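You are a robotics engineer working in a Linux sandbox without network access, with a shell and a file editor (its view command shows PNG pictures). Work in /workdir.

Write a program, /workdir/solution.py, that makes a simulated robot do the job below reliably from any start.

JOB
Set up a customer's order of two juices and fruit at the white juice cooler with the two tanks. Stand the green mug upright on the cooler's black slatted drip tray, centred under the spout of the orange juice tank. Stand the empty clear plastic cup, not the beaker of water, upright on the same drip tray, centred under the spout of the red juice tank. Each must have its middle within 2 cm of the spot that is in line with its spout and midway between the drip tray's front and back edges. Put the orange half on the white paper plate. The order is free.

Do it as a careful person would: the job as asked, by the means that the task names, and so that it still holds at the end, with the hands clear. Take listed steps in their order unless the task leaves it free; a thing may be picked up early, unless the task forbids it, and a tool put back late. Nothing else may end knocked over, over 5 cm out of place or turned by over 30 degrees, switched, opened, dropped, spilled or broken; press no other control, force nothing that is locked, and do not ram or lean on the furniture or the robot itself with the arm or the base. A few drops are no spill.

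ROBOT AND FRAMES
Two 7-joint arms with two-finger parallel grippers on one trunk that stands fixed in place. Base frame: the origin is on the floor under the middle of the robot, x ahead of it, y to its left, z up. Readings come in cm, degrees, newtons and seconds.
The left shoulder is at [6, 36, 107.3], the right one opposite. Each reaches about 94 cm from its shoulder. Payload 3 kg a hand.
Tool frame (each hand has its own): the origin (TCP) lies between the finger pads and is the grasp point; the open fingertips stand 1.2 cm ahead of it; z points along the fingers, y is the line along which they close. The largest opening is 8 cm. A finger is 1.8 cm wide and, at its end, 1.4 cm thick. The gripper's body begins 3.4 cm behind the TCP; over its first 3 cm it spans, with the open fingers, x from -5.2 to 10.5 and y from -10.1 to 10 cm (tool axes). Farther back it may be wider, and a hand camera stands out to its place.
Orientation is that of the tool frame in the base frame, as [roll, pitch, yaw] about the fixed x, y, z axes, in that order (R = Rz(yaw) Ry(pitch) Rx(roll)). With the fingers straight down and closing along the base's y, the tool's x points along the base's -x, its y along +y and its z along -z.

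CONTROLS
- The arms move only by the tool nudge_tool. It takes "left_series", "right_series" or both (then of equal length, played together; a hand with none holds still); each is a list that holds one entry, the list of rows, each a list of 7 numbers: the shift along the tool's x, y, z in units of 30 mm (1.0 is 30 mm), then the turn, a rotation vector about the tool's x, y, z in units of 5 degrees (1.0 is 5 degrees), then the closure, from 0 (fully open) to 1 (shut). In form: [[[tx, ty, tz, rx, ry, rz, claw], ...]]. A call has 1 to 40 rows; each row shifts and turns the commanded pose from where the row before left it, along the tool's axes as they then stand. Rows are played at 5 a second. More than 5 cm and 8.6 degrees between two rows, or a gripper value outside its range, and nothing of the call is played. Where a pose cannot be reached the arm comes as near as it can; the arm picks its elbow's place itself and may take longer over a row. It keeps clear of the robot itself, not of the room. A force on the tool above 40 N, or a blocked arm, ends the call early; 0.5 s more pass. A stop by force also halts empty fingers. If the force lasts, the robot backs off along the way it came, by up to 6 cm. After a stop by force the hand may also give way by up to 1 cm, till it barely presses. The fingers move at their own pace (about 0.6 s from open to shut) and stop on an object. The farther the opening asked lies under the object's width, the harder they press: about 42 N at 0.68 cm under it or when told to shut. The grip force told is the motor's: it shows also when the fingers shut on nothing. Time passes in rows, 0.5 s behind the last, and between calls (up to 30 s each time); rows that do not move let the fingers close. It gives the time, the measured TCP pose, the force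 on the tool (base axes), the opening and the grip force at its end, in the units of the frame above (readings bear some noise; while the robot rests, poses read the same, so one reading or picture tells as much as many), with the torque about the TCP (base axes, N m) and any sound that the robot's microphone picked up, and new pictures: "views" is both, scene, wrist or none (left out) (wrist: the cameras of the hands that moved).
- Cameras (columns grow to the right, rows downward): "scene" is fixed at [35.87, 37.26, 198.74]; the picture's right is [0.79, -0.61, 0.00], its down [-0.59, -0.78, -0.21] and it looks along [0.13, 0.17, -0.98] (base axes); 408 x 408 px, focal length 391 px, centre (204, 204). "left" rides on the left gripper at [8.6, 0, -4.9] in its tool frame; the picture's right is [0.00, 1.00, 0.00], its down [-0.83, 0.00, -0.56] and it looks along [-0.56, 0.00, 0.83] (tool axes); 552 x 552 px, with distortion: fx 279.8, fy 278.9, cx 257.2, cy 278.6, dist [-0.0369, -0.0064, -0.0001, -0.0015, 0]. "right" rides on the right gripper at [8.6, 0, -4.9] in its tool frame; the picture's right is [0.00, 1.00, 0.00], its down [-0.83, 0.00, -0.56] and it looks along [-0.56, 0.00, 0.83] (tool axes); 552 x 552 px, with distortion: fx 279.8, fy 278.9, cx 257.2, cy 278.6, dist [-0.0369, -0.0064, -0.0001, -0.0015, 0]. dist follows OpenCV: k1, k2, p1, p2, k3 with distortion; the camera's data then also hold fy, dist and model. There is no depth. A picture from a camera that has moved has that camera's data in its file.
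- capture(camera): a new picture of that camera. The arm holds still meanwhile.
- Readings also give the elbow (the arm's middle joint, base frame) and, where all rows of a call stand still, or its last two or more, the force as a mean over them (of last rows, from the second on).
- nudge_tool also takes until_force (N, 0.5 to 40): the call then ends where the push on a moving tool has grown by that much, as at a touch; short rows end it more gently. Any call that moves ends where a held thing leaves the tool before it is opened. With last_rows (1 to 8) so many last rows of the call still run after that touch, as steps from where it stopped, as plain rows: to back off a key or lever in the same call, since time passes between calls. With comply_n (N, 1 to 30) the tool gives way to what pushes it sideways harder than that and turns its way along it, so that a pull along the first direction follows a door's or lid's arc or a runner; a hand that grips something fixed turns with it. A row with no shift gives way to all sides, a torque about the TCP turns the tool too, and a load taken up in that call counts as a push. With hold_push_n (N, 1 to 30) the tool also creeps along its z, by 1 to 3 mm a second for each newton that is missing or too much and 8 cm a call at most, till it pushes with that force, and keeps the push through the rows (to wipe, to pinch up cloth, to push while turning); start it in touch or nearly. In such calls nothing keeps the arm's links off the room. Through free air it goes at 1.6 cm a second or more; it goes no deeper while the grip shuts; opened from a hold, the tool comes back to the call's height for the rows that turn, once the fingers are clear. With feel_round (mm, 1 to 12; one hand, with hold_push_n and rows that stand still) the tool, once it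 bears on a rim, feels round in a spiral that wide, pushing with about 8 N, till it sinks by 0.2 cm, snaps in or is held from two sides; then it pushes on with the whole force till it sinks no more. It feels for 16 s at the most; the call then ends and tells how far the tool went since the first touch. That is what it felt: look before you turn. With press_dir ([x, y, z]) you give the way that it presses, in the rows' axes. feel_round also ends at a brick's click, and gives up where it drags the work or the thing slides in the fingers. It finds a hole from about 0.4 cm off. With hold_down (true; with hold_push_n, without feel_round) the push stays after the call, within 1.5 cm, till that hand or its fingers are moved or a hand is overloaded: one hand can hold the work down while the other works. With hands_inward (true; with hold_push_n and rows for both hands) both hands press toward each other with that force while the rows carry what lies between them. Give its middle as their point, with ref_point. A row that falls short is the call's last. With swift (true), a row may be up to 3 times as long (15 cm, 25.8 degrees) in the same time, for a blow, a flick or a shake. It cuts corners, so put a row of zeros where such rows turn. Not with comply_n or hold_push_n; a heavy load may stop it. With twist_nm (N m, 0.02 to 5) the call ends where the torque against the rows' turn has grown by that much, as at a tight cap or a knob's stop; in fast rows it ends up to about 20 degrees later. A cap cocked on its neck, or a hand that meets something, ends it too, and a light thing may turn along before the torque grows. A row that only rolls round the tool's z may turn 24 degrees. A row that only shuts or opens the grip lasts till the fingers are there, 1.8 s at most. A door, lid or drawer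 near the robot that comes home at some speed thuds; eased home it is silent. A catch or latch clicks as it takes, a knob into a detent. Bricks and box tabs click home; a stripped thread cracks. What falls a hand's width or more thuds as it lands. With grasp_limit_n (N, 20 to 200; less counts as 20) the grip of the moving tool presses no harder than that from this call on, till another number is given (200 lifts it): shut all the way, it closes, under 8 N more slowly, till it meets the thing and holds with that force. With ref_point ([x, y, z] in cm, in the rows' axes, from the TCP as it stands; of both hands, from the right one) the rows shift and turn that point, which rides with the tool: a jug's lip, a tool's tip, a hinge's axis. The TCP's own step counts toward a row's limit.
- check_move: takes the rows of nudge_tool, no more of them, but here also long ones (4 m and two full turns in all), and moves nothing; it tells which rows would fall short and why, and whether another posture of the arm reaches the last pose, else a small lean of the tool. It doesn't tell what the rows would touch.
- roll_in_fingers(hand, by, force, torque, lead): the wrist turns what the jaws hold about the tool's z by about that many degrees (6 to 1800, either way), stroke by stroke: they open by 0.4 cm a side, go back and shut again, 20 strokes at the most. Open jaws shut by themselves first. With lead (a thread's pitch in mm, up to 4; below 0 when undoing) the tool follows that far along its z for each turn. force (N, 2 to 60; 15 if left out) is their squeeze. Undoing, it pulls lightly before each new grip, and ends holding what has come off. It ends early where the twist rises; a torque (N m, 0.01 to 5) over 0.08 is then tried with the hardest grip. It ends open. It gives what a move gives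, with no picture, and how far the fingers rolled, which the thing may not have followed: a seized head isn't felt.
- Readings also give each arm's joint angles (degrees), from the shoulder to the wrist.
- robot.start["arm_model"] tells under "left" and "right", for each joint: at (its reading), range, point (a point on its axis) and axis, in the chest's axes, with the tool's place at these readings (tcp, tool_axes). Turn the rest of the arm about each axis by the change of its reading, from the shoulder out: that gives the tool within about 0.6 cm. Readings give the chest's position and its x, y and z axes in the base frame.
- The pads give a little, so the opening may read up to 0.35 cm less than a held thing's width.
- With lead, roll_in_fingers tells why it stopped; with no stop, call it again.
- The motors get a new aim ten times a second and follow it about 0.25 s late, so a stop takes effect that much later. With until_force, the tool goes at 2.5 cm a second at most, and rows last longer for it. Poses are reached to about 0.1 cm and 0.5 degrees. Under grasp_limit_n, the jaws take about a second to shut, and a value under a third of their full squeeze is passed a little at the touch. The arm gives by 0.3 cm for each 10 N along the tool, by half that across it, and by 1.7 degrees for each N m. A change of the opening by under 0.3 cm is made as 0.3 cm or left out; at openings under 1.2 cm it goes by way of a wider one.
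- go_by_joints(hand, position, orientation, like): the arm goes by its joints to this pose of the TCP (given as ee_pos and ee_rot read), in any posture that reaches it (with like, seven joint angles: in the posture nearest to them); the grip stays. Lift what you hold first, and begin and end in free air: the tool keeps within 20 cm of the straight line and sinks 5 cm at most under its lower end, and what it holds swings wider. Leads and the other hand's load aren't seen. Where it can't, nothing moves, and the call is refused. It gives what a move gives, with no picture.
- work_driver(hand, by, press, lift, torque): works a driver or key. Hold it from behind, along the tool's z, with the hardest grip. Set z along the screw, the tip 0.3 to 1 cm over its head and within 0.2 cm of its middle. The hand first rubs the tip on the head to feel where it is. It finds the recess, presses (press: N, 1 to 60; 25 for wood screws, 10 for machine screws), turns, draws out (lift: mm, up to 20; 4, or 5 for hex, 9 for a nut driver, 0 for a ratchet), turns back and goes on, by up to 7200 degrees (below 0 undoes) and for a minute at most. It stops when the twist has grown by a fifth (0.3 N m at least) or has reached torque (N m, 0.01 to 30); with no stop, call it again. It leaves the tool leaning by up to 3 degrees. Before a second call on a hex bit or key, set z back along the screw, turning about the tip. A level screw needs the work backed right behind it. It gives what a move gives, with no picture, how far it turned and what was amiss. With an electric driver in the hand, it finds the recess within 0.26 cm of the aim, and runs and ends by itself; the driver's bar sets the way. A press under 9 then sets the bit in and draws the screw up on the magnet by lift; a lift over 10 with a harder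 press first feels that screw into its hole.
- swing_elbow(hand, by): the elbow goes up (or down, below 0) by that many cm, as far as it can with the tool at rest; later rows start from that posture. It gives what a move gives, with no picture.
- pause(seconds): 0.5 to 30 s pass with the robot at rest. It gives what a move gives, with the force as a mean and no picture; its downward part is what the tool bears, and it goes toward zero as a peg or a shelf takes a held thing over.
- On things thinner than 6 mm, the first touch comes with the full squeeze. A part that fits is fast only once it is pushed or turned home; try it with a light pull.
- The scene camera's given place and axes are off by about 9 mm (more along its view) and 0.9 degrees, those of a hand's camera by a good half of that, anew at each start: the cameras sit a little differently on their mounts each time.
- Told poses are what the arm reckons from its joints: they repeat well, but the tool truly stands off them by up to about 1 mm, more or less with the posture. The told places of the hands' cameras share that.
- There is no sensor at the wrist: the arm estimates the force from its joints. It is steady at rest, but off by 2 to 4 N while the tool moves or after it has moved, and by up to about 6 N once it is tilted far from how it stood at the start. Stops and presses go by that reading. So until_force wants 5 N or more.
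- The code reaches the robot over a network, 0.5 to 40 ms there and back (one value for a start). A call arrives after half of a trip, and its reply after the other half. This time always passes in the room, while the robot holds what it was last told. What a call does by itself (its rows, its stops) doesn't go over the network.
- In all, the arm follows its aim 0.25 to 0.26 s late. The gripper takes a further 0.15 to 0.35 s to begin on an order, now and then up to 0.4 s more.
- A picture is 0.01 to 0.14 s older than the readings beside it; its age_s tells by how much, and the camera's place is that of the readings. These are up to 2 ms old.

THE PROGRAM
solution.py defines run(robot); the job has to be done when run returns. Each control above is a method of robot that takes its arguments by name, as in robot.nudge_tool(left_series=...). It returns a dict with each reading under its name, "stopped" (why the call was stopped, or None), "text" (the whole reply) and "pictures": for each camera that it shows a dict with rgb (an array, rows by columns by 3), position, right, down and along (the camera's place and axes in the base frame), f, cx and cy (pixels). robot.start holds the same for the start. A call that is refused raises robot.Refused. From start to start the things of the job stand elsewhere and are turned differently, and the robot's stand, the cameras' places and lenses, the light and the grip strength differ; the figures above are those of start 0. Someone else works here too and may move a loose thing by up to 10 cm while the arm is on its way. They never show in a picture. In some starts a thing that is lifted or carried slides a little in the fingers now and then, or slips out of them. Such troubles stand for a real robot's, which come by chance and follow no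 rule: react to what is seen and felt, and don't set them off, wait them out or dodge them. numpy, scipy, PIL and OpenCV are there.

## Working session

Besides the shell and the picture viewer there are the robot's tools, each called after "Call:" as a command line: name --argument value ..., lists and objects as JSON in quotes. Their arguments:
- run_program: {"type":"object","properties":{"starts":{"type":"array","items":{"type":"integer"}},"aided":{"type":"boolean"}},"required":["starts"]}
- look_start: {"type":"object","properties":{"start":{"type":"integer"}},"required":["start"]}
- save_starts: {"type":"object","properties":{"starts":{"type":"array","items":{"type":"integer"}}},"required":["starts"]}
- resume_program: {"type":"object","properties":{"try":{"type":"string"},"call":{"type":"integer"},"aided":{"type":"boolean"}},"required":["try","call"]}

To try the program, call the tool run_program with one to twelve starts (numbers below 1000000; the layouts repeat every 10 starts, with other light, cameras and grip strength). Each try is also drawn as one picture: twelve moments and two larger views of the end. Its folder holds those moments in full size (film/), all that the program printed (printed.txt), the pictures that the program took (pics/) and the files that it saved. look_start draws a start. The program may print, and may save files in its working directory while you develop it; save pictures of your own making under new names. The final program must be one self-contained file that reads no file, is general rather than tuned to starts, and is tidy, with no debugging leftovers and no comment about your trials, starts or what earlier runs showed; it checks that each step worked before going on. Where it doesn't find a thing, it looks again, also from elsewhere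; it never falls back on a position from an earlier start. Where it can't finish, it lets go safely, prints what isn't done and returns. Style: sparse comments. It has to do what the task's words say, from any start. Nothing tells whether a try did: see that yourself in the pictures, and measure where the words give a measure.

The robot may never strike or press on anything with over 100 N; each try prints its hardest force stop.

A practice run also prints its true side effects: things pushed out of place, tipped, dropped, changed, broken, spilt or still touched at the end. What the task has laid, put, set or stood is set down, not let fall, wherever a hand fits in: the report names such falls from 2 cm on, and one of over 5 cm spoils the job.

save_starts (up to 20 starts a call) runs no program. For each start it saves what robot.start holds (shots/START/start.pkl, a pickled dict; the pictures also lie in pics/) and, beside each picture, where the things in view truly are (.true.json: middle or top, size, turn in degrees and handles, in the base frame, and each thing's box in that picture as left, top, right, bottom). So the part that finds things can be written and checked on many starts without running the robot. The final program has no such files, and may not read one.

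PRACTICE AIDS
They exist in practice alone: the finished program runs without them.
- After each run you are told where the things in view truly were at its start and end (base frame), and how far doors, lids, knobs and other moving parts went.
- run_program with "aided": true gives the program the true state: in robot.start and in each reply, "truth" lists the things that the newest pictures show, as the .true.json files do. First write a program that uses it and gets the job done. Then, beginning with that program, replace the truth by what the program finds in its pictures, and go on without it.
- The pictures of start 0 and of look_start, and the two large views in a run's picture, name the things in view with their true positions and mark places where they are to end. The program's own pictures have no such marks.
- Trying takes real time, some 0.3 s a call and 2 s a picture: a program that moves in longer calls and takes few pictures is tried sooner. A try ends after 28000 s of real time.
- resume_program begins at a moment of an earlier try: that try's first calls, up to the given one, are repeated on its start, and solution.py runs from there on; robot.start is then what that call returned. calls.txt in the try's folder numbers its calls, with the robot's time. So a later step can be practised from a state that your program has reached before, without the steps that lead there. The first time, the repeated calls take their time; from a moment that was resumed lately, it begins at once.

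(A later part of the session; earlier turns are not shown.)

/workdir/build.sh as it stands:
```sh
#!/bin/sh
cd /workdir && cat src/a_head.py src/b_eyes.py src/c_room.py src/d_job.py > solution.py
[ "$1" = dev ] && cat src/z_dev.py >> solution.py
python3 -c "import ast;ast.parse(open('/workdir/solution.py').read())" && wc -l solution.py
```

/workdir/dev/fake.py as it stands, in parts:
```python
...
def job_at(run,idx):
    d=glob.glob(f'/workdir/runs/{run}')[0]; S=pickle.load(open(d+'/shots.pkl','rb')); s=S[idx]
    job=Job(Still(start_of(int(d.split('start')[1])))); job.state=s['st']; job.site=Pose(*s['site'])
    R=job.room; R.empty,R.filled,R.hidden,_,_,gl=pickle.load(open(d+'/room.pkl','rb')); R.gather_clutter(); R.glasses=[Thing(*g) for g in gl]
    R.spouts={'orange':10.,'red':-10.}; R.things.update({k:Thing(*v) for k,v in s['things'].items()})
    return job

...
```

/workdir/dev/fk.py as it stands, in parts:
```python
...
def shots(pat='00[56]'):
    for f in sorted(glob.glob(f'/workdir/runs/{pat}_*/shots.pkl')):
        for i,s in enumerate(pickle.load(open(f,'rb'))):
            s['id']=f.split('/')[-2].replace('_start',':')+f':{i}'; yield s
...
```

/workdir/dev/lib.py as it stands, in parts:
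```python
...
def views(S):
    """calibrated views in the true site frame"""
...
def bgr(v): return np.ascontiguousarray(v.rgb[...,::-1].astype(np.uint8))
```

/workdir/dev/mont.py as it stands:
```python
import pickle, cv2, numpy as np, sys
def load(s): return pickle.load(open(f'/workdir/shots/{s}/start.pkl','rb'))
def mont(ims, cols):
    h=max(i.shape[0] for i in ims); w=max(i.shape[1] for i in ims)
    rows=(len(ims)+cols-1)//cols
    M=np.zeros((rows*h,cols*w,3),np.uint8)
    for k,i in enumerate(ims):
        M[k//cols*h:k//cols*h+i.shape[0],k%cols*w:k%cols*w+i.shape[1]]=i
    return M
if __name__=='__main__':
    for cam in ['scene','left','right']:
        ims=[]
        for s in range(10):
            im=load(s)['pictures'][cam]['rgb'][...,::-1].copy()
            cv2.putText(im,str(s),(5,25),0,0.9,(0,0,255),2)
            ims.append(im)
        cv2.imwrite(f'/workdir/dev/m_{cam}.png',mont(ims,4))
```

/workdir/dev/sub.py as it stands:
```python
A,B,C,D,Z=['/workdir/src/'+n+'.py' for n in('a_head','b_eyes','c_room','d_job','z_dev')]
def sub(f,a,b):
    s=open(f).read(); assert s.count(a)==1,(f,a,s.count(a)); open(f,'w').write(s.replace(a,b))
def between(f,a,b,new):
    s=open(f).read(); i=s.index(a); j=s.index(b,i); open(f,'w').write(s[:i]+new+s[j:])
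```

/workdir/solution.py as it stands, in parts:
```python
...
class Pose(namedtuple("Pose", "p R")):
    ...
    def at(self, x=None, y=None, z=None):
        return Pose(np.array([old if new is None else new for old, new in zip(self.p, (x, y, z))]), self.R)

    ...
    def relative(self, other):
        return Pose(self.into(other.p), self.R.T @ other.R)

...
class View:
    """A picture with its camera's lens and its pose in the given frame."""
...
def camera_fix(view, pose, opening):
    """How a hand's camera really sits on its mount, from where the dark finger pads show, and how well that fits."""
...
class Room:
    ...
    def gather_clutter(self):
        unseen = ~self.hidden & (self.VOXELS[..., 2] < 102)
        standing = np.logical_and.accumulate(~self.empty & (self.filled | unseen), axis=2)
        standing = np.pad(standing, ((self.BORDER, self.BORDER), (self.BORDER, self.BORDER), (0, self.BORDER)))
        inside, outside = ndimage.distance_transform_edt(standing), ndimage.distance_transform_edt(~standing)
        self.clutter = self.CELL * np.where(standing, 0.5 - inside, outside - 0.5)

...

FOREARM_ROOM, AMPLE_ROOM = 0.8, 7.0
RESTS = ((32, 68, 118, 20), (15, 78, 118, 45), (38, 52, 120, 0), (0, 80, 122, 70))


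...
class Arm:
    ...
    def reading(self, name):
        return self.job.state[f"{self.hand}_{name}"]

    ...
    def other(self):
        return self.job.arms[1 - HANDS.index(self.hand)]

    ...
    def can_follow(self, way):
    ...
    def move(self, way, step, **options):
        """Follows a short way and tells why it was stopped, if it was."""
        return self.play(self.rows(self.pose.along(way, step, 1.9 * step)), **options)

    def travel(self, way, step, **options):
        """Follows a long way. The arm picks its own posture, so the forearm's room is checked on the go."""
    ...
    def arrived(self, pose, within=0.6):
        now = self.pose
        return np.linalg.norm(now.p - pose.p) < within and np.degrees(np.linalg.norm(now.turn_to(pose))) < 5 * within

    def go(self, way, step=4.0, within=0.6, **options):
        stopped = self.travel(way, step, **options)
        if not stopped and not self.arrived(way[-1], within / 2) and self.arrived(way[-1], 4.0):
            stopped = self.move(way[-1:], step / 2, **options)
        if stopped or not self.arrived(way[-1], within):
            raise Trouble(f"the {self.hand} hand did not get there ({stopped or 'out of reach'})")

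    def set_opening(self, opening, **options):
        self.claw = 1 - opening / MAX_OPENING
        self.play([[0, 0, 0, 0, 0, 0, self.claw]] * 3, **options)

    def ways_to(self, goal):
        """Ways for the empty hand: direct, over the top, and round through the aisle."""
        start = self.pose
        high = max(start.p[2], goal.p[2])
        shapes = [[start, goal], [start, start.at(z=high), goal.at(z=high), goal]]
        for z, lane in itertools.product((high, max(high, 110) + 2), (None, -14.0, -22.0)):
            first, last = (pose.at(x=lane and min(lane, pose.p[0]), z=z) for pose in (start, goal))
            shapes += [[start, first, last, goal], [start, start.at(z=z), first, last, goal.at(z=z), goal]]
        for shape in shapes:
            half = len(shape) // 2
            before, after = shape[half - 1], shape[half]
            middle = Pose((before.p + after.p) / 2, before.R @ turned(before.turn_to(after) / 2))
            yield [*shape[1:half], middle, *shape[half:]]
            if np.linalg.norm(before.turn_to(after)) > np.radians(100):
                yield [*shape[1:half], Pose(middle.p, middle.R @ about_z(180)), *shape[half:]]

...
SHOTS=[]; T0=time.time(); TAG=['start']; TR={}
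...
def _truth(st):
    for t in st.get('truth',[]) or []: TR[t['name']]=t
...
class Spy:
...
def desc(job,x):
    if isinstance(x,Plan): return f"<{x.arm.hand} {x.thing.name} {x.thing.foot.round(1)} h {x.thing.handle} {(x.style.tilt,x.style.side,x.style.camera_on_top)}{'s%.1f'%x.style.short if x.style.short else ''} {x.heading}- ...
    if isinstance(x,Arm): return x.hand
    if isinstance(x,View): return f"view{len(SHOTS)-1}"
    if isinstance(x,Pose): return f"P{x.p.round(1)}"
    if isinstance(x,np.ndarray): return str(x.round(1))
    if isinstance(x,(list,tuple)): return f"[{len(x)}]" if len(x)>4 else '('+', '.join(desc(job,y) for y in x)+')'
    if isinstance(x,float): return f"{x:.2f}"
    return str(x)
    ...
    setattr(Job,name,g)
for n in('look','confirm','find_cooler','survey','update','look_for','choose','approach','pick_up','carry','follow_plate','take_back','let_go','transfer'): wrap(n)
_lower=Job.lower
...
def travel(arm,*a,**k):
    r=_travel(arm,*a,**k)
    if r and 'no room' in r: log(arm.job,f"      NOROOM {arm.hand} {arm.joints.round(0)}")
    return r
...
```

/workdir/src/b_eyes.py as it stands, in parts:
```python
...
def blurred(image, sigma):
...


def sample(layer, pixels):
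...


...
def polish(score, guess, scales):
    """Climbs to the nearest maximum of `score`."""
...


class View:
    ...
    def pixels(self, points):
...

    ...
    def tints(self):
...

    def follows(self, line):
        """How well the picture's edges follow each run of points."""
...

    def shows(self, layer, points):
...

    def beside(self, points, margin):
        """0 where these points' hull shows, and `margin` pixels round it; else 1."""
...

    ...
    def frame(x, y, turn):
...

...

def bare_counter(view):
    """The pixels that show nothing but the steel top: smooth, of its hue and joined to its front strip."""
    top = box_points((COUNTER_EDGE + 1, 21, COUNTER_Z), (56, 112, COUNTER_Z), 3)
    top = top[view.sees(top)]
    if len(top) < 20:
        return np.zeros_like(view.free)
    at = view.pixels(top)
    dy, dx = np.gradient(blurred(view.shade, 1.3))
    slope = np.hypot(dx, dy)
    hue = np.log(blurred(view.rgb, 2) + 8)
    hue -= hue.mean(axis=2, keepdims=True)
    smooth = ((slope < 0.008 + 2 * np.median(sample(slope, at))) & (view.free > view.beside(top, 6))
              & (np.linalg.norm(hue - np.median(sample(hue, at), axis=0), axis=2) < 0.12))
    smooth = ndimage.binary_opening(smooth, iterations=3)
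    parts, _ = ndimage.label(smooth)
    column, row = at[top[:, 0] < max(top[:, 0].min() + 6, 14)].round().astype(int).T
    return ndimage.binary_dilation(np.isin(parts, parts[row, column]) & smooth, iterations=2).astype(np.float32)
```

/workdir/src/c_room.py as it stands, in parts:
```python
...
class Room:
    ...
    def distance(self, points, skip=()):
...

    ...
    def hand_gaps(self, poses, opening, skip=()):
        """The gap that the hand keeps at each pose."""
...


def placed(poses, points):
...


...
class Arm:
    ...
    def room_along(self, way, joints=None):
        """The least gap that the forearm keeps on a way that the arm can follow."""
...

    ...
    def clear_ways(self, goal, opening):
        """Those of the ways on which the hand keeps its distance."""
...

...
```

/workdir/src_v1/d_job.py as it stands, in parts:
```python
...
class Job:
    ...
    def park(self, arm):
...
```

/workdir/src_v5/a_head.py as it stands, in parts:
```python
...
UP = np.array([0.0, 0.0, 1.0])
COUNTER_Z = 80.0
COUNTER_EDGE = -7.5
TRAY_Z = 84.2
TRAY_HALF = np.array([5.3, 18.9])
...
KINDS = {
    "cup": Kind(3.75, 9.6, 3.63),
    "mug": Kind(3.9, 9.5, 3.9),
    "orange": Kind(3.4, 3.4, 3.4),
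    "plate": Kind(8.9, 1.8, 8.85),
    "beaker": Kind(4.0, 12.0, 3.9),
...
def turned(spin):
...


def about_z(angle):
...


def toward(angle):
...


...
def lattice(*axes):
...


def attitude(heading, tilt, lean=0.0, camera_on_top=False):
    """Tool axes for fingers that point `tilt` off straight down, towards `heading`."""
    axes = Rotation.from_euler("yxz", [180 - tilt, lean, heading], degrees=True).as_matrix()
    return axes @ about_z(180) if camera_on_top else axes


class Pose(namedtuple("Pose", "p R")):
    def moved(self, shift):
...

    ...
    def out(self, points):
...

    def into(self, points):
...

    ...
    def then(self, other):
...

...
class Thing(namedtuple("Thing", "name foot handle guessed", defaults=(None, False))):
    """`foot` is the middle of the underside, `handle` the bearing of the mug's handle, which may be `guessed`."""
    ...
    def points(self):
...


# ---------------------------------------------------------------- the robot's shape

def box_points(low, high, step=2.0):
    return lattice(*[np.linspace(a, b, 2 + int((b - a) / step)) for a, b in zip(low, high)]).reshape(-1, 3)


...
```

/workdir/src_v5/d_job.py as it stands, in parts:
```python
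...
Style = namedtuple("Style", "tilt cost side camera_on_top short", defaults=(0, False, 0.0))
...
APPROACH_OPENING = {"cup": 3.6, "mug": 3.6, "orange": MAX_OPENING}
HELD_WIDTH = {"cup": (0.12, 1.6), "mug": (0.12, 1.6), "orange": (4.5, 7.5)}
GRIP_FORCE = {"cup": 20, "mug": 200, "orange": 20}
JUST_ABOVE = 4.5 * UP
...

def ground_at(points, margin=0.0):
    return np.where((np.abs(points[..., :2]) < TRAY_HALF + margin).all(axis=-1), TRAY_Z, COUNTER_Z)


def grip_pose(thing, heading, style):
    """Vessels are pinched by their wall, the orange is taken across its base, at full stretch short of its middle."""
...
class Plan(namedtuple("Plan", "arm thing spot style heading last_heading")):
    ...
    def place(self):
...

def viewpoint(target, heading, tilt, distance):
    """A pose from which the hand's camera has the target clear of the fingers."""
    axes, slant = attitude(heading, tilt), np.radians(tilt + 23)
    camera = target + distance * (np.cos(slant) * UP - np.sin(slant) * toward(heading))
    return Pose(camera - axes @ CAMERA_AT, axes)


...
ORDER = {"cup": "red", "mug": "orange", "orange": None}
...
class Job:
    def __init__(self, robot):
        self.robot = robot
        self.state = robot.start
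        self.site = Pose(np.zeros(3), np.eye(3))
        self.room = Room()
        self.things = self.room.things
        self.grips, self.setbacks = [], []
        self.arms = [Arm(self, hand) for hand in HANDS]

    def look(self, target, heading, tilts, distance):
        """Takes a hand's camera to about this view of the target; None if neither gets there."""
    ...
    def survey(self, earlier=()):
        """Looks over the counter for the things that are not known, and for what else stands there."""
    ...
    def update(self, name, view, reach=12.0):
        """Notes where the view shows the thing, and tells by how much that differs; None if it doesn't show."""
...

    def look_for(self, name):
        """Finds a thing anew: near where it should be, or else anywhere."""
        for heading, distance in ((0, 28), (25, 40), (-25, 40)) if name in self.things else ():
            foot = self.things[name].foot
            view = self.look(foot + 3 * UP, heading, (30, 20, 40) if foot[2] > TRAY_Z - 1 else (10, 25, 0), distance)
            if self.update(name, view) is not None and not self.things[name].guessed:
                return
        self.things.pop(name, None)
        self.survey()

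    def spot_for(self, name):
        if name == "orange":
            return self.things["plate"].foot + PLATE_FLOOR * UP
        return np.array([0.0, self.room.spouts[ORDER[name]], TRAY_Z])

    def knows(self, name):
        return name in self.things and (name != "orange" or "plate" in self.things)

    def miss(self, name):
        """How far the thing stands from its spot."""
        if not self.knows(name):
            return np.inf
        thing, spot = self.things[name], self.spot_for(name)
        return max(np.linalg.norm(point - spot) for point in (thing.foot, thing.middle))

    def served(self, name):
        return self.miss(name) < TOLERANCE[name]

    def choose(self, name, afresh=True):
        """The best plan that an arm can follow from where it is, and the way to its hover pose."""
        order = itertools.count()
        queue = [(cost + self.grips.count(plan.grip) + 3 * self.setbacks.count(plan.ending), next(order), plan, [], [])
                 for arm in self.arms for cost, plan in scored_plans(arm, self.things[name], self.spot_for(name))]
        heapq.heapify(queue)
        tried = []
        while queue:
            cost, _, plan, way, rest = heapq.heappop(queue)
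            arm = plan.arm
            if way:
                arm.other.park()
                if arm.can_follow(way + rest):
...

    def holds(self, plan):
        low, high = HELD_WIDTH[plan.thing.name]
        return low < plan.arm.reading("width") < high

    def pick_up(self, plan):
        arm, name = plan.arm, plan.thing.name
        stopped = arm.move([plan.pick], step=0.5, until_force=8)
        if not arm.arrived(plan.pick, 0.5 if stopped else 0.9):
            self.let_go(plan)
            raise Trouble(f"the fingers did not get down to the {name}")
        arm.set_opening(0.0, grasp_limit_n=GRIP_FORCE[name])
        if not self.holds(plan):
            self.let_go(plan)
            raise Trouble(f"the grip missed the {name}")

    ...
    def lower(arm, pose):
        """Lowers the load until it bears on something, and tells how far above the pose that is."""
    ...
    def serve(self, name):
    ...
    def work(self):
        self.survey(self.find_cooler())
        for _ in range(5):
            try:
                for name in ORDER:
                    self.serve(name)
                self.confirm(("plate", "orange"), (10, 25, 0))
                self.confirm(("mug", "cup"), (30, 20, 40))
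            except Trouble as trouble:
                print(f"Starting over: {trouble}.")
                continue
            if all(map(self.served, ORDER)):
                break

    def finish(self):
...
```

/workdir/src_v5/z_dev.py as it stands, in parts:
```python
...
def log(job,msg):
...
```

```bash
cd /workdir/dev; python3 - <<'E'
from sub import *
sub(D,'''def ground_at(points, margin=0.0):
    return np.where((np.abs(points[..., :2]) < TRAY_HALF + margin).all(axis=-1), TRAY_Z, COUNTER_Z)


''','')
sub(A,'''def attitude(heading''','''def ground_at(points, margin=0.0):
    return np.where((np.abs(points[..., :2]) < TRAY_HALF + margin).all(axis=-1), TRAY_Z, COUNTER_Z)


def attitude(heading''')
sub(A,'''

# ---------------------------------------------------------------- the robot's shape
''','''

def tipped(x, y, heading, tilt):
    """The pose of the mug's foot when its middle is over x, y and its mouth is tipped towards `heading`."""
    radius, height, _ = KINDS["mug"]
    axes = about_z(heading) @ turned((0, np.radians(tilt), 0))
    foot = np.array([x, y, 0]) - height / 2 * axes[:, 2] * (1, 1, 0)
    return Pose(foot + (ground_at(foot) + (radius - 0.15) * abs(axes[2, 0])) * UP, axes)


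# ---------------------------------------------------------------- the robot's shape
''')
sub(B,'''def bare_counter(view):''','''def fallen_mug(views, near):
    """How the mug leans or lies about here, as the arguments of `tipped`; None if no fallen mug shows."""
    def overlap(values):
        pose, total = tipped(*values[:3], min(values[3], 90)), 0.0
        rings = pose.out(Thing("mug", np.zeros(3)).points()).reshape(3, -1, 3)
        for view, green in zip(views, greens):
            wall = view.free * (1 - view.beside(rings, 0))
            if pose.into(view.camera.p)[2] > KINDS["mug"].height:
                wall *= view.beside(rings[-1], 0)
            total += 2 * np.vdot(wall, green) / (wall.sum() + green.sum() + 1)
        return total / len(views) - 0.01 * max(values[3] - 90, 0)

    around = near + lattice(*[np.arange(-15, 15.1)] * 2, [5]).reshape(-1, 3)
    middle = around[sum(sample(blurred(view.tints["mug"], 20), view.pixels(around)) for view in views).argmax()]
    greens = [view.tints["mug"] * view.free * (1 - view.beside(box_points(middle - 8, middle + 8, 20), 0))
              for view in views]
    guesses = sorted(lattice(*middle[:2, None], np.arange(-180, 180, 20), (20, 50, 90)).reshape(-1, 4), key=overlap)
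    values, fit = max((polish(overlap, guess, (1, 1, 12, -12)) for guess in guesses[-8:]), key=lambda found: found[1])
    return np.minimum(values, (np.inf, np.inf, np.inf, 90)) if fit > 0.8 and values[3] > 20 else None


def bare_counter(view):''')
E
cat > t45.py <<'E'
from lib import *
import lib
ims=[]
_pol=lib.polish
def pol(*a):
    r=_pol(*a); print('   ',r[0].round(1),round(r[1],3)); return r
for run,idx,near in (('021_start207',(16,17,18),(-1.8,23.8,80)),('015_start63',(13,14,15),(1.86,26.46,80)),('021_start207',(11,13,14),(-3,42,80)),('021_start184',(19,26),(0,10,84.2))):
    V=views(pickle.load(open(f'/workdir/runs/{run}/shots.pkl','rb'))); vs=[V[i] for i in idx]
    lib.polish=pol; t=time.time(); f=fallen_mug(vs,np.array(near,float)); print(run,f,time.time()-t); lib.polish=_pol
    if run=='015_start63': print(vs[0].s['truth']['mug'],vs[0].s['site'])
    if f is None: continue
    for v in vs:
        im=bgr(v)
        for p in v.pixels(tipped(*f).out(Thing('mug',np.zeros(3)).points())): cv2.circle(im,tuple(p.round().astype(int)),2,(0,0,255),-1)
        c=v.pixels(tipped(*f).out(4*UP)).astype(int).clip(130,420); ims.append(im[c[1]-130:c[1]+130,c[0]-130:c[0]+130])
cv2.imwrite('/tmp/fit.png',mont(ims,3))
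E
OMP_NUM_THREADS=1 python3 t45.py
```

```text
    [ -3.6  28.8 159.8  88.9] 0.776
    [-1.8 29.1 48.3 25.1] 0.788
    [-3.3 28.2 57.1 53.6] 0.763
    [  -4.7   27.  -142.9   82.1] 0.821
    [  -4.4   27.2 -140.5   85.1] 0.819
    [  -4.4   27.  -142.2   83.2] 0.82
    [ -2.3  26.8 -78.   39.3] 0.923
    [  -4.4   27.  -141.9   84.6] 0.821
021_start207 [ -2.35  26.82 -77.98  39.31] 2.3205065727233887
    [  -3.1   25.9 -116.7   87.7] 0.956
    [-2.9 26.2 64.8 89.7] 0.934
    [  -2.9   26.  -117.3   90. ] 0.956
    [-3.1 27.1 75.4 68. ] 0.894
    [-2.9 26.4 69.5 86.1] 0.924
    [  -3.    26.1 -115.3   89.1] 0.957
    [-2.9 26.3 68.2 88.1] 0.929
    [  -3.    26.1 -115.1   89.5] 0.958
015_start63 [  -2.98   26.07 -115.15   89.55] 2.1074297428131104
{'name': 'mug', 'centre': [70.6, -1.3, 83.1], 'size': [11.6, 7.8, 9.5], 'yaw': -24.0, 'tilt': 89, 'foot_top_z': [76.9, 89.2], 'handles': [[74.7, -4.0, 80.7]]} (array([ 72.19, -26.75,   0.  ]), array([[ 1.  , -0.02,  0.  ],
       [ 0.02,  1.  ,  0.  ],
       [ 0.  ,  0.  ,  1.  ]]))
    [ -4.6  42.2 -71.1  90. ] 0.615
    [ -3.2  38.9 -59.9  90. ] 0.626
    [  -8.3   40.8 -183.    64.5] 0.647
    [ -3.5  40.  -84.7  -0.3] 0.729
    [ -3.5  40.  -80.6  -0.1] 0.729
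    [ -4.5  41.9 107.7  90. ] 0.626
    [ -8.1  40.5 180.3  63.4] 0.646
    [ -6.   42.5 134.   89.6] 0.619
021_start207 None 2.2395522594451904
    [  -0.3   10.4 -101.9   -0.4] 0.918
    [ -0.3  10.4 -94.1  -0.4] 0.918
    [-0.4 10.4 17.7  0.7] 0.92
    [ -0.4  10.4 -33.4   0.8] 0.92
    [ -0.4  10.4 -69.3   0.3] 0.919
    [-0.4 10.4 -3.9  0.6] 0.92
    [-0.4 10.4 14.7  0.9] 0.92
    [ -0.4  10.4 -39.5   0.7] 0.92
021_start184 None 1.4318487644195557
```

View /tmp/fit.png

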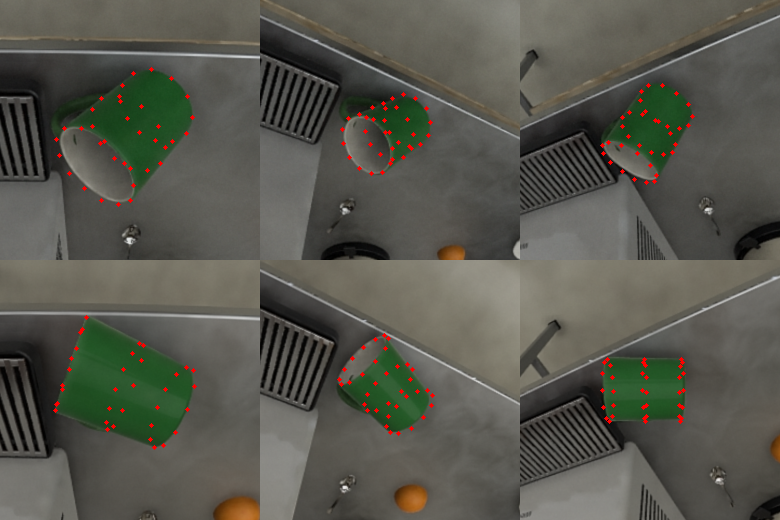

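```bash
cd /workdir/dev; python3 - <<'E'
from sub import *
between(B,'def fallen_mug(views, near):','def bare_counter(view):','''def fallen_mug(views, near):
    """How the mug leans or lies about here, as the arguments of `tipped`; None if no fallen mug shows."""
    def score(values):
        """The predicted wall overlaps the green, and the rim follows the edges."""
        pose, total = tipped(*values[:3], min(values[3], 90)), 0.0
        base, rim = pose.out(0.95 * ring), pose.out(ring + height * UP)
        for view, green in zip(views, greens):
            wall = view.free * (1 - view.beside(np.vstack([base, rim]), 0))
            if pose.into(view.camera.p)[2] > height:
                wall *= view.beside(rim, 0)
            total += 2 * np.vdot(wall, green) / (wall.sum() + green.sum() + 1) + 0.2 * view.follows(rim)
        return total / len(views) - 0.01 * max(values[3] - 90, 0)

    radius, height, _ = KINDS["mug"]
    ring = radius * toward(np.arange(0, 360, 15.0))
    around = near + lattice(*[np.arange(-15, 15.1)] * 2, [5]).reshape(-1, 3)
    middle = around[sum(sample(blurred(view.tints["mug"], 20), view.pixels(around)) for view in views).argmax()]
    greens = [view.tints["mug"] * view.free * (1 - view.beside(box_points(middle - 8, middle + 8, 20), 0))
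              for view in views]
    fits = [polish(score, np.r_[middle[:2], heading, tilt], (1, 1, 15, -15))
            for heading in range(-180, 180, 45) for tilt in (45, 90)]
    values, fit = max(fits, key=lambda found: found[1])
    return np.r_[values[:3], min(values[3], 90)] if fit > 0.85 and values[3] > 20 else None


''')
E
OMP_NUM_THREADS=1 python3 t45.py | awk '/^ /{if($NF>0.85)print; next}{print}'
```

```text
    [ -2.5  27.  -76.8  40.1] 1.106
    [ -2.5  27.  -76.8  40.1] 1.106
    [ -2.5  27.  -76.7  40.2] 1.106
    [ -2.5  27.  -76.8  40. ] 1.106
    [ -2.5  27.  -76.7  39.9] 1.106
021_start207 [ -2.5   26.98 -76.68  40.15] 6.225122451782227
    [  -3.2   26.  -115.5   87. ] 1.062
    [  -3.6   27.  -184.9   90. ] 0.894
    [  -3.    25.9 -116.    87.8] 1.077
    [  -3.    25.9 -116.2   87.7] 1.076
    [ -2.7  25.8 -81.6  60.1] 0.862
    [  -2.9   25.9 -116.6   87.4] 1.075
    [-2.9 26.2 64.6 89.6] 0.99
    [-2.8 26.1 65.4 90. ] 0.991
    [-2.9 26.9 70.5 75.2] 0.935
    [-2.9 26.1 64.4 89.9] 0.989
    [ -3.1  26.3 150.5  90. ] 0.869
    [ -3.5  26.9 175.   89.7] 0.895
015_start63 [  -2.96   25.94 -115.97   87.82] 4.755606651306152
{'name': 'mug', 'centre': [70.6, -1.3, 83.1], 'size': [11.6, 7.8, 9.5], 'yaw': -24.0, 'tilt': 89, 'foot_top_z': [76.9, 89.2], 'handles': [[74.7, -4.0, 80.7]]} (array([ 72.19, -26.75,   0.  ]), array([[ 1.  , -0.02,  0.  ],
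       [ 0.02,  1.  ,  0.  ],
       [ 0.  ,  0.  ,  1.  ]]))
    [ -3.6  40.1 -78.4   1. ] 0.867
    [  -3.6   40.  -145.7   -0.7] 0.859
    [ -3.6  40.  -82.7   0.6] 0.861
    [ -3.6  40.  -72.4   0.9] 0.862
    [ -3.6  40.  -33.9   1.2] 0.869
    [-3.5 40.  27.9  0.3] 0.866
021_start207 None 4.705723285675049
    [  -0.5   10.5 -193.7   -1.5] 1.111
    [ -0.4  10.5 -67.8   1.2] 1.103
    [  -3.4    8.8 -117.7   67.9] 0.86
    [ -0.4  10.5 -62.    0.9] 1.105
    [  -2.1    9.  -101.8   80. ] 0.871
    [ -0.4  10.4 -90.   -0.7] 1.096
    [ -0.4  10.5 -51.7   1.2] 1.105
    [-0.5 10.4  9.4  1.5] 1.108
    [-0.5 10.4 36.3  1.3] 1.107
    [-2.1  9.6 97.3 84.5] 0.891
    [-0.4 10.4 62.7  1.1] 1.103
    [ -2.6  10.7 124.4  77. ] 0.862
021_start184 None 4.163146018981934
```

View /tmp/fit.png

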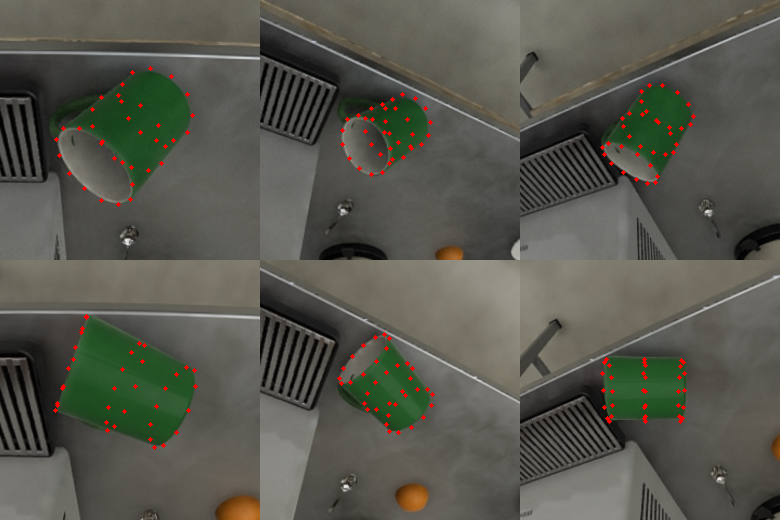

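```bash
cd /workdir/dev; python3 - <<'E'
from sub import *
sub(B,'if fit > 0.85 and','if fit > 0.92 and')
sub(D,'''def viewpoint(target''','''def righting_ways(arm, fallen):
    """Ways to pinch the fallen mug's wall and turn it upright, as (cost, way in, way with the mug)."""
    room, mug, opening = arm.job.room, Thing("mug", np.zeros(3)), APPROACH_OPENING["mug"]
    turnings = []
    for change in lattice((0, 4), (0, 5), (0, -40, 40, -80, 80), [-fallen[3]]).reshape(-1, 4):
        frames = [tipped(*(fallen + part * change)).moved(1.5 * part * UP) for part in np.linspace(0, 1, 10)]
        clear = room.distance(placed(frames[4:], mug.points()), ["mug"]).min() > 0.5
        if clear and frames[-1].p[0] > COUNTER_EDGE + 4:
            turnings.append((np.abs(change[:3]) @ (0.1, 0.1, 0.01), frames))
    lying = tipped(*fallen)
    for wall, side, tilt in itertools.product(range(90, 271, 15), (1, -1), (-40, -20, 0, 20, 35, 50)):
        grip = grip_pose(mug, wall - 90 * side, Style(tilt, 0, side))
        pick = lying.then(grip)
        entry = pick.moved(1.5 * lying.R[:, 2] - 3 * pick.R[:, 2])
        way_in = [entry.moved(4 * UP - 4 * pick.R[:, 2]), entry, pick]
        for cost, frames in turnings if room.hand_gaps(way_in, opening, ["mug"]).min() > 0.3 else ():
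            way = [frame.then(grip) for frame in frames]
            ease = min(map(arm.ease, way_in + way))
            gap = ease > 0 and room.hand_gaps(way_in + way, opening, ["mug"]).min()
            if gap > 0.3:
                yield cost + abs(tilt) / 30 - 2 * np.log(min(gap, 3.0)) - np.log(min(ease, 8) + 0.3), way_in, way


def viewpoint(target''')
E
cat > t46.py <<'E'
from fake import *
np.set_printoptions(precision=1,suppress=True,linewidth=200)
for run,idx,f in (('021_start207',18,[-2.5,26.98,-76.68,40.15]),('015_start63',15,[-2.96,25.94,-115.97,87.82])):
    job=job_at(run,idx); f=np.array(f); job.things['mug']=Thing('mug',np.r_[f[:2],80.]); print(run,job.site.p)
    for a in job.arms:
        t=time.time(); W=sorted(righting_ways(a,f),key=lambda w:w[0]); print(a.hand,len(W),round(time.time()-t,1))
        n=0
        for k,(c,wi,w) in enumerate(W[:60]):
            for r in a.clear_ways(wi[0],3.6):
                g=a.room_along(r+wi+w+[w[-1].moved(JUST_ABOVE)])
                if g>1.2:
                    print('  ',k,round(c,2),wi[-1].p,wi[-1].R[:,2].round(2),'x',wi[-1].R[:,0].round(2),'->',w[-1].p,w[-1].R[:,2],'gap',round(g,1),'hand',job.room.hand_gaps(wi+w,3.6,['mug']).min().round(1)); n+=1; break
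            if n>3: break
        print('  ',round(time.time()-t,1))
E
OMP_NUM_THREADS=1 python3 t46.py
```

```text
021_start207 [ 46.6 -37.2   0. ]
left 426 3.4
   0 -2.68 [-1.7 27.7 90.6] [ 0.4  0.5 -0.7] x [-0.9  0.3 -0.3] -> [-2.4 30.5 89.4] [ 0.6 -0.  -0.8] gap 11.6 hand 2.4
   1 -2.65 [-0.1 27.4 90.1] [ 0.5  0.1 -0.8] x [-0.6  0.7 -0.3] -> [-0.7 30.  89.4] [ 0.7 -0.4 -0.6] gap 12.8 hand 3.1
   2 -2.65 [-0.9 27.7 90.4] [ 0.6  0.3 -0.7] x [-0.7  0.6 -0.4] -> [-1.5 30.3 89.4] [ 0.7 -0.2 -0.6] gap 13.1 hand 3.2
   3 -2.65 [-5.4 24.2 88.5] [ 0.  -0.2 -1. ] x [-0.2  1.  -0.2] -> [-5.9 26.2 89.4] [ 0.2 -0.7 -0.6] gap 9.2 hand 3.2
   3.6
right 466 3.7
   0 -2.65 [-0.1 27.4 90.1] [ 0.5  0.1 -0.8] x [-0.6  0.7 -0.3] -> [-0.7 30.  89.4] [ 0.7 -0.4 -0.6] gap 12.2 hand 3.1
   1 -2.65 [-5.4 24.2 88.5] [ 0.  -0.2 -1. ] x [-0.2  1.  -0.2] -> [-5.9 26.2 89.4] [ 0.2 -0.7 -0.6] gap 11.3 hand 3.2
   2 -2.25 [-0.1 27.4 90.1] [ 0.5  0.1 -0.8] x [-0.6  0.7 -0.3] -> [ 0.8 28.1 89.4] [ 0.2 -0.7 -0.6] gap 11.0 hand 3.1
   3 -2.25 [-0.1 27.4 90.1] [ 0.5  0.1 -0.8] x [-0.6  0.7 -0.3] -> [-3.  30.4 89.4] [ 0.8  0.1 -0.6] gap 12.3 hand 3.1
   4.1
015_start63 [ 72.2 -26.7   0. ]
left 138 1.2
   0 -1.21 [-2.7 22.4 87.1] [ 0.9  0.3 -0.4] x [-0.2  0.9  0.3] -> [-0.1 27.9 89.4] [ 0.4 -0.6 -0.6] gap 10.4 hand 1.5
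   1 -1.1 [-2.1 22.1 86.5] [ 0.8  0.3 -0.6] x [-0.1  0.9  0.4] -> [ 0.3 27.1 89.4] [ 0.2 -0.7 -0.6] gap 11.1 hand 1.4
   2 -0.81 [-2.7 22.4 87.1] [ 0.9  0.3 -0.4] x [-0.2  0.9  0.3] -> [ 0.5 25.6 89.4] [-0.1 -0.8 -0.6] gap 11.8 hand 1.5
   3 -0.81 [-2.7 22.4 87.1] [ 0.9  0.3 -0.4] x [-0.2  0.9  0.3] -> [-2.  29.3 89.4] [ 0.7 -0.2 -0.6] gap 11.8 hand 1.5
   1.4
right 81 0.9
   0 -0.81 [-2.7 22.4 87.1] [ 0.9  0.3 -0.4] x [-0.2  0.9  0.3] -> [-2.  29.3 89.4] [ 0.7 -0.2 -0.6] gap 11.8 hand 1.5
   1 -0.76 [-2.7 22.4 87.1] [ 0.9  0.3 -0.4] x [-0.2  0.9  0.3] -> [-0.1 27.9 89.4] [ 0.4 -0.6 -0.6] gap 11.8 hand 1.5
   2 -0.7 [-2.1 22.1 86.5] [ 0.8  0.3 -0.6] x [-0.1  0.9  0.4] -> [-1.2 28.9 89.4] [ 0.7 -0.4 -0.6] gap 10.9 hand 1.4
   4 -0.41 [-2.7 22.4 87.1] [ 0.9  0.3 -0.4] x [-0.2  0.9  0.3] -> [-4.4 29.1 89.4] [ 0.7  0.3 -0.6] gap 11.8 hand 1.5
   1.6
```

```bash
cd /workdir/dev; python3 - <<'E'
from sub import *
between(D,'def righting_ways(arm, fallen):','def viewpoint(target','''Righting = namedtuple("Righting", "arm grip way_in turning place")


def scored_rightings(arm, fallen):
    """Ways to pinch the fallen mug's wall and turn it upright, as (cost, righting)."""
    room, mug, lying, lift = arm.job.room, Thing("mug", np.zeros(3)), tipped(*fallen), 1.5 * UP

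    def least_gap(poses):
        return room.hand_gaps(poses, APPROACH_OPENING["mug"], ["mug"]).min() if min(map(arm.ease, poses)) > 0 else 0.0

    courses = []
    for change in lattice((0, 4), (0, 5), (0, -40, 40, -80, 80), [-fallen[3]]).reshape(-1, 4):
        frames = [tipped(*(fallen + part * change)).moved(part * lift) for part in np.linspace(0, 1, 10)]
        if frames[-1].p[0] > COUNTER_EDGE + 4 and room.distance(placed(frames[4:], mug.points()), ["mug"]).min() > 0.5:
            courses.append((np.abs(change[:3]) @ (0.1, 0.1, 0.01), frames))
    for wall, side, tilt in itertools.product(range(90, 271, 15), (1, -1), (-40, -20, 0, 20, 35, 46)):
        grip = grip_pose(mug, wall - 90 * side, Style(tilt, 0, side))
        pick = lying.then(grip)
        entry = pick.moved(1.5 * lying.R[:, 2] - 3 * pick.R[:, 2])
        way_in = [entry.moved(4 * UP - 4 * pick.R[:, 2]), entry, pick]
        for cost, frames in courses if least_gap(way_in) > 0.3 else ():
            turning = [frame.then(grip) for frame in frames]
            gap = min(least_gap(way_in + turning), 3.0)
            if gap > 0.3:
                cost += abs(tilt) / 30 - 2 * np.log(gap) - np.log(min(8, *map(arm.ease, turning)) + 0.3)
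                yield cost, Righting(arm, (wall // 45, side), way_in, turning, turning[-1].moved(-lift))


''')
sub(D,'''        self.grips, self.setbacks = [], []
''','''        self.grips, self.setbacks, self.rightings = [], [], []
        self.given_up = set()
''')
between(D,'    def look_for(self, name):','    def spot_for(self, name):','''    def look_for(self, name):
        """Finds a thing anew: near where it should be, or else anywhere. A fallen mug is stood up again."""
        if name in self.given_up:
            return
        views = []
        for heading, distance in ((0, 28), (25, 40), (-25, 40)) if name in self.things else ():
            foot = self.things[name].foot
            view = self.look(foot + 3 * UP, heading, (30, 20, 40) if foot[2] > TRAY_Z - 1 else (10, 25, 0), distance)
            if self.update(name, view) is not None and not self.things[name].guessed:
                return
            views += [view] if view else []
        fallen = fallen_mug(views, foot) if name == "mug" and views else None
        if fallen is None:
            self.things.pop(name, None)
            self.survey()
            return
        self.things[name] = Thing(name, np.r_[fallen[:2], ground_at(fallen)], fallen[2], guessed=True)
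        righting, way = self.choose_righting(fallen)
        if righting:
            print("Standing the fallen mug up.")
            self.stand_up(righting, way)
            self.look_for(name)
        else:
            print("The mug has fallen over and could not be stood up.")
            self.given_up.add(name)

    def choose_righting(self, fallen):
        """The best righting that an arm can follow and the way to it, or None for both."""
        choices = [(cost + 2 * self.rightings.count(righting.grip), righting) for arm in self.arms
                   for cost, righting in (scored_rightings(arm, fallen) if len(self.rightings) < 4 else ())]
        for _, righting in sorted(choices, key=lambda choice: choice[0])[:30]:
            arm, rest = righting.arm, [*righting.way_in, *righting.turning, righting.place.moved(JUST_ABOVE)]
            for way in arm.clear_ways(rest[0], APPROACH_OPENING["mug"]):
                if arm.room_along(way + rest) > 1.5 * FOREARM_ROOM:
                    arm.other.park()
                    if arm.can_follow(way + rest):
                        return righting, way
        return None, None

    def stand_up(self, righting, way):
        arm, way_out = righting.arm, righting.way_in[1::-1]
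        self.rightings.append(righting.grip)
        arm.set_opening(APPROACH_OPENING["mug"])
        arm.go(way)
        arm.move(righting.way_in[1:], step=0.7, until_force=8)
        if arm.arrived(righting.way_in[-1], 0.7):
            arm.set_opening(0.0, grasp_limit_n=GRIP_FORCE["mug"])
        if arm.holds("mug"):
            arm.travel(righting.turning, 1.5, until_force=20)
            self.lower(arm, arm.pose.at(z=righting.place.p[2]))
            way_out = [arm.pose.moved(JUST_ABOVE)]
        arm.set_opening(APPROACH_OPENING["mug"])
        arm.move(way_out, step=1.0)

''')
sub(D,'''    def holds(self, plan):
        low, high = HELD_WIDTH[plan.thing.name]
        return low < plan.arm.reading("width") < high

''','')
s=open(D).read().replace('self.holds(plan)','arm.holds(name)')
s=s.replace('HELD_WIDTH = {"cup": (0.12, 1.6), "mug": (0.12, 1.6), "orange": (4.5, 7.5)}\n','')
open(D,'w').write(s)
sub(C,'''FOREARM_ROOM, AMPLE_ROOM = 0.8, 7.0
''','''FOREARM_ROOM, AMPLE_ROOM = 0.8, 7.0
HELD_WIDTH = {"cup": (0.12, 1.6), "mug": (0.12, 1.6), "orange": (4.5, 7.5)}
''')
sub(C,'''    def ways_to(self, goal):''','''    def holds(self, name):
        low, high = HELD_WIDTH[name]
        return low < self.reading("width") < high

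    def ways_to(self, goal):''')
sub(D,'''        return name in self.things and (name != "orange" or "plate" in self.things)''','''        return name in self.things.keys() - self.given_up and (name != "orange" or "plate" in self.things)''')
sub(D,'''            if all(map(self.served, ORDER)):''','''            if all(map(self.served, ORDER.keys() - self.given_up)):''')
sub(Z,"'take_back','let_go','transfer')","'take_back','let_go','transfer','choose_righting','stand_up')")
sub(Z,"    if isinstance(x,Arm): return x.hand","    if isinstance(x,Righting): return f'<R {x.arm.hand} {x.grip} {x.way_in[-1].p.round(1)} z {x.way_in[-1].R[:,2].round(2)} -> {x.place.p.round(1)}>'\n    if isinstance(x,Arm): return x.hand")
E
cat > ../src/z_res.py <<'E'

RES_DIR, RES_VIEW, RES_CALL = '/workdir/runs/021_start207', 16, 79
def run(robot):
    spy=Spy(robot); job=Job(spy); spy.job=job; _truth(robot.start)
    S=pickle.load(open(RES_DIR+'/shots.pkl','rb')); s=S[RES_VIEW]; job.site=Pose(*s['site'])
    R=job.room; R.empty,R.filled,R.hidden,_,_,gl=pickle.load(open(RES_DIR+'/room.pkl','rb')); R.gather_clutter(); R.glasses=[Thing(*g) for g in gl]
    R.spouts={'orange':10.,'red':-10.}; R.things.update({k:Thing(*v) for k,v in s['things'].items()})
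    for arm in job.arms:
        c=[camera_fix(View(x['pic'],job.site),job.site.relative(Pose(np.array(x['st'][arm.hand+'_ee_pos']),Rotation.from_euler('xyz',x['st'][arm.hand+'_ee_rot'],degrees=True).as_matrix())),x['st'][arm.hand+'_width']) for x in S[:9] if x['cam']==arm.hand and x['st'][arm.hand+'_width']>7.7]
        arm.fix,arm.fix_fit=max(c,key=lambda e:e[1]); arm.claw=1-arm.reading('width')/8
    try:
        if 'prepare' in globals(): prepare(job)
        job.look_for('mug'); job.serve('mug'); job.finish()
    except Exception: log(job,traceback.format_exc()); raise
    finally: pickle.dump(SHOTS,open('shots.pkl','wb'))
E
cd ..; ./build.sh dev; cat src/z_res.py >> solution.py; awk 'length>120' src/[a-d]_*.py; grep -n "holds" src/d_job.py
```

```text
1674 solution.py
332:        if arm.holds("mug"):
422:        if not arm.holds(name):
435:            if not stopped and arm.holds(name) and arm.reading("width") < 0.75 * gripped and not plan.aloft(arm.pose):
439:        if not arm.holds(name) or "left the tool" in (stopped or ""):
```

Call:
resume_program --try "021_start207" --call 79

```text
start 207: the program ran to its end; ended at 228 s after 51 calls; force stops 0; side effects: none; picture: runs/023_start207/film.png
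truly, at the start (base frame, cm): mug middle [42.1, 6.4, 84.7], turned -90.0 degrees; left juice cooler drip tray top [46.5, -27.0, 84.2], turned -90.0 degrees; clear drink cup middle [45.8, -11.7, 84.8], turned 173.0 degrees; right juice cooler drip tray top [46.5, -47.0, 84.2], turned -90.0 degrees; orange half middle [73.3, 24.0, 81.7], turned 27.0 degrees; paper plate middle [57.7, 41.7, 80.9], turned 98.0 degrees; kettle lid middle [87.1, 3.5, 101.5], turned to -0.0 degrees (shut 0.0, open 82.0); water beaker middle [90.0, 32.0, 86.0], turned -90.0 degrees; pau bun middle [59.4, 56.8, 81.9]; bun steamer power switch middle [69.9, 57.0, 83.1], turned to -24.0 degrees (shut -24.0, open 24.0); teaspoon middle [71.0, -7.0, 80.7], turned -180.0 degrees; kettle switch middle [77.3, -1.7, 83.8], turned to 0.0 degrees (shut 0.0, open 14.0); kettle middle [87.0, 0.7, 91.4], turned -90.0 degrees
truly, at the end (base frame, cm): mug middle [47.0, -27.8, 88.9], turned -69.0 degrees; left juice cooler drip tray top [46.5, -27.0, 84.2], turned -90.0 degrees; clear drink cup middle [46.8, -47.2, 89.0], turned 171.0 degrees; right juice cooler drip tray top [46.5, -47.0, 84.2], turned -90.0 degrees; orange half middle [73.3, 24.0, 81.7], turned 27.0 degrees; paper plate middle [57.7, 41.7, 80.9], turned 98.0 degrees; right juice cooler paddle middle [50.6, -47.0, 103.6], turned to -0.0 degrees (shut 0.0, open 22.0); sponge middle [48.0, 65.0, 81.6]; bun steamer door middle [69.9, 69.3, 94.9], turned to 0.0 degrees (shut 0.0, open 110.0)
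truly, parts that move: kettle lid turns from 0 (shut) to 82 (open) degrees: -0 at the start, -0 to -0 on the way, -0 at the end; bun steamer power switch turns from -24 (shut) to 24 (open) degrees: -24 at the start, -24 to -24 on the way, -24 at the end; kettle switch turns from 0 (shut) to 14 (open) degrees: 0 at the start, 0 to 0 on the way, 0 at the end; bun steamer door turns from 0 (shut) to 110 (open) degrees: 0 at the start, 0 to 0 on the way, 0 at the end; left juice cooler paddle turns from 0 (shut) to 22 (open) degrees: -0 at the start, -0 to -0 on the way, -0 at the end; right juice cooler paddle turns from 0 (shut) to 22 (open) degrees: -0 at the start, -0 to -0 on the way, -0 at the end
Standing the fallen mug up.
Done: the cup is under the red juice's spout.
Done: the mug is under the orange juice's spout.
Not done: the orange is not on the plate.
```

```bash
cd /workdir; cut -c1-210 runs/023_start207/log.txt | sed -n 7,24p; awk '$2>=131 && $2<=139' runs/015_start63/calls.txt | tr '\n' ';'; sed -i "s#^RES_DIR.*#RES_DIR, RES_VIEW = '/workdir/runs/015_start63', 13#" src/z_res.py; ./build.sh dev; cat src/z_res.py >> solution.py
```

```text
[145/306]   update(mug, view1) -> None now [-1.78 23.83 80.  ] h -90.0 miss 14.56
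[145/312]       left 8 rows -> [-13.1  29.  113.1] w 3.6 F [1.8, -1.2, 2.8]  
[147/313]   look([-1.8 23.8 83. ], -25, (10, 25, 0), 40) -> view2
[147/313]   update(mug, view2) -> None now [-1.78 23.83 80.  ] h -90.0 miss 14.56
[147/352]   choose_righting([ -2.4  27.  -77.4  40. ]) -> (<R left (3, 1) [-0.8 27.6 90.4] z [ 0.57  0.3  -0.76] -> [-1.4 30.3 87.9]>, (P[ -8.8  26.8 107. ], P[ -4.6  24.6 100.9]))
[147/354]       left 3 rows -> [-13.   29.1 113.2] w 3.6 F [2.1, -0.5, 2.6]  
[160/359]       left 6 rows -> [ -4.5  24.6 100.9] w 3.6 F [2.4, -2.3, 2.6]  
[161/371]       left 17 rows -> [-0.7 27.5 90.4] w 3.6 F [0.4, -2.0, 2.5]  
[167/374]       left 3 rows -> [-0.7 27.5 90.5] w 0.68 F [-0.1, -1.8, 6.0]  
[168/389]       left 19 rows -> [-1.3 30.3 89.2] w 0.65 F [2.5, -0.7, 1.2]  
[173/393]       left 9 rows -> [-1.3 30.3 88.6] w 0.65 F [-0.1, 0.5, 1.8] stopped in row 5 (left hand): touch 
[174/396]       left 6 rows -> [-1.3 30.4 88.6] w 0.65 F [0.8, 2.2, 0.2] stopped in row 3 (left hand): touch 
[175/396]   lower -> 0.65
[175/401]       left 3 rows -> [-1.3 30.3 88.6] w 3.64 F [2.0, 1.5, -0.4]  
[177/405]       left 5 rows -> [-1.4 30.4 93. ] w 3.64 F [0.4, -0.5, 1.0]  
[178/405]   stand_up(<R left (3, 1) [-0.8 27.6 90.4] z [ 0.57  0.3  -0.76] -> [-1.4 30.3 87.9]>, (P[ -8.8  26.8 107. ], P[ -4.6  24.6 100.9])) -> None
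[178/410]       left 6 rows -> [ -8.4  27.  103.2] w 3.64 F [3.9, -1.0, -0.7]  
[180/411]     look([-2.4 27.  83. ], 0, (10, 25, 0), 28) -> view3
60 132.1 s nudge_tool;61 133.0 s nudge_tool;62 134.6 s nudge_tool;63 136.1 s nudge_tool;64 136.2 s check_move;65 137.6 s nudge_tool;66 137.6 s capture;67 137.9 s check_move;1674 solution.py
```

Call:
resume_program --try "015_start63" --call 63

```text
start 63: the program ran to its end; ended at 223 s after 48 calls; force stops 0; side effects: none; picture: runs/024_start63/film.png
truly, at the start (base frame, cm): mug middle [83.6, 3.3, 84.7], turned -90.0 degrees; left juice cooler drip tray top [71.5, -17.0, 84.2], turned -90.0 degrees; clear drink cup middle [68.0, 12.1, 84.8], turned 11.0 degrees; right juice cooler drip tray top [71.5, -37.0, 84.2], turned -90.0 degrees; orange half middle [90.2, 16.2, 81.7], turned -12.0 degrees; paper plate middle [75.4, 43.8, 80.9], turned 73.0 degrees; left juice cooler paddle middle [75.6, -17.0, 103.6], turned to -0.0 degrees (shut 0.0, open 22.0)
truly, at the end (base frame, cm): mug middle [72.5, -17.2, 88.9], turned -51.0 degrees; left juice cooler drip tray top [71.5, -17.0, 84.2], turned -90.0 degrees; clear drink cup middle [72.5, -37.0, 89.0], turned 16.0 degrees; right juice cooler drip tray top [71.5, -37.0, 84.2], turned -90.0 degrees; orange half middle [90.2, 16.2, 81.7], turned -12.0 degrees; paper plate middle [75.4, 43.8, 80.9], turned 73.0 degrees
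truly, parts that move: left juice cooler paddle turns from 0 (shut) to 22 (open) degrees: -0 at the start, -0 to -0 on the way, -0 at the end; kettle switch turns from 0 (shut) to 14 (open) degrees: 0 at the start, 0 to 0 on the way, 0 at the end; kettle lid turns from 0 (shut) to 82 (open) degrees: -0 at the start, -0 to -0 on the way, -0 at the end; bun steamer power switch turns from -24 (shut) to 24 (open) degrees: -24 at the start, -24 to -24 on the way, -24 at the end; bun steamer door turns from 0 (shut) to 110 (open) degrees: 0 at the start, 0 to 0 on the way, 0 at the end; right juice cooler paddle turns from 0 (shut) to 22 (open) degrees: -0 at the start, -0 to -0 on the way, -0 at the end
Standing the fallen mug up.
Done: the cup is under the red juice's spout.
Done: the mug is under the orange juice's spout.
Not done: the orange is not on the plate.
```

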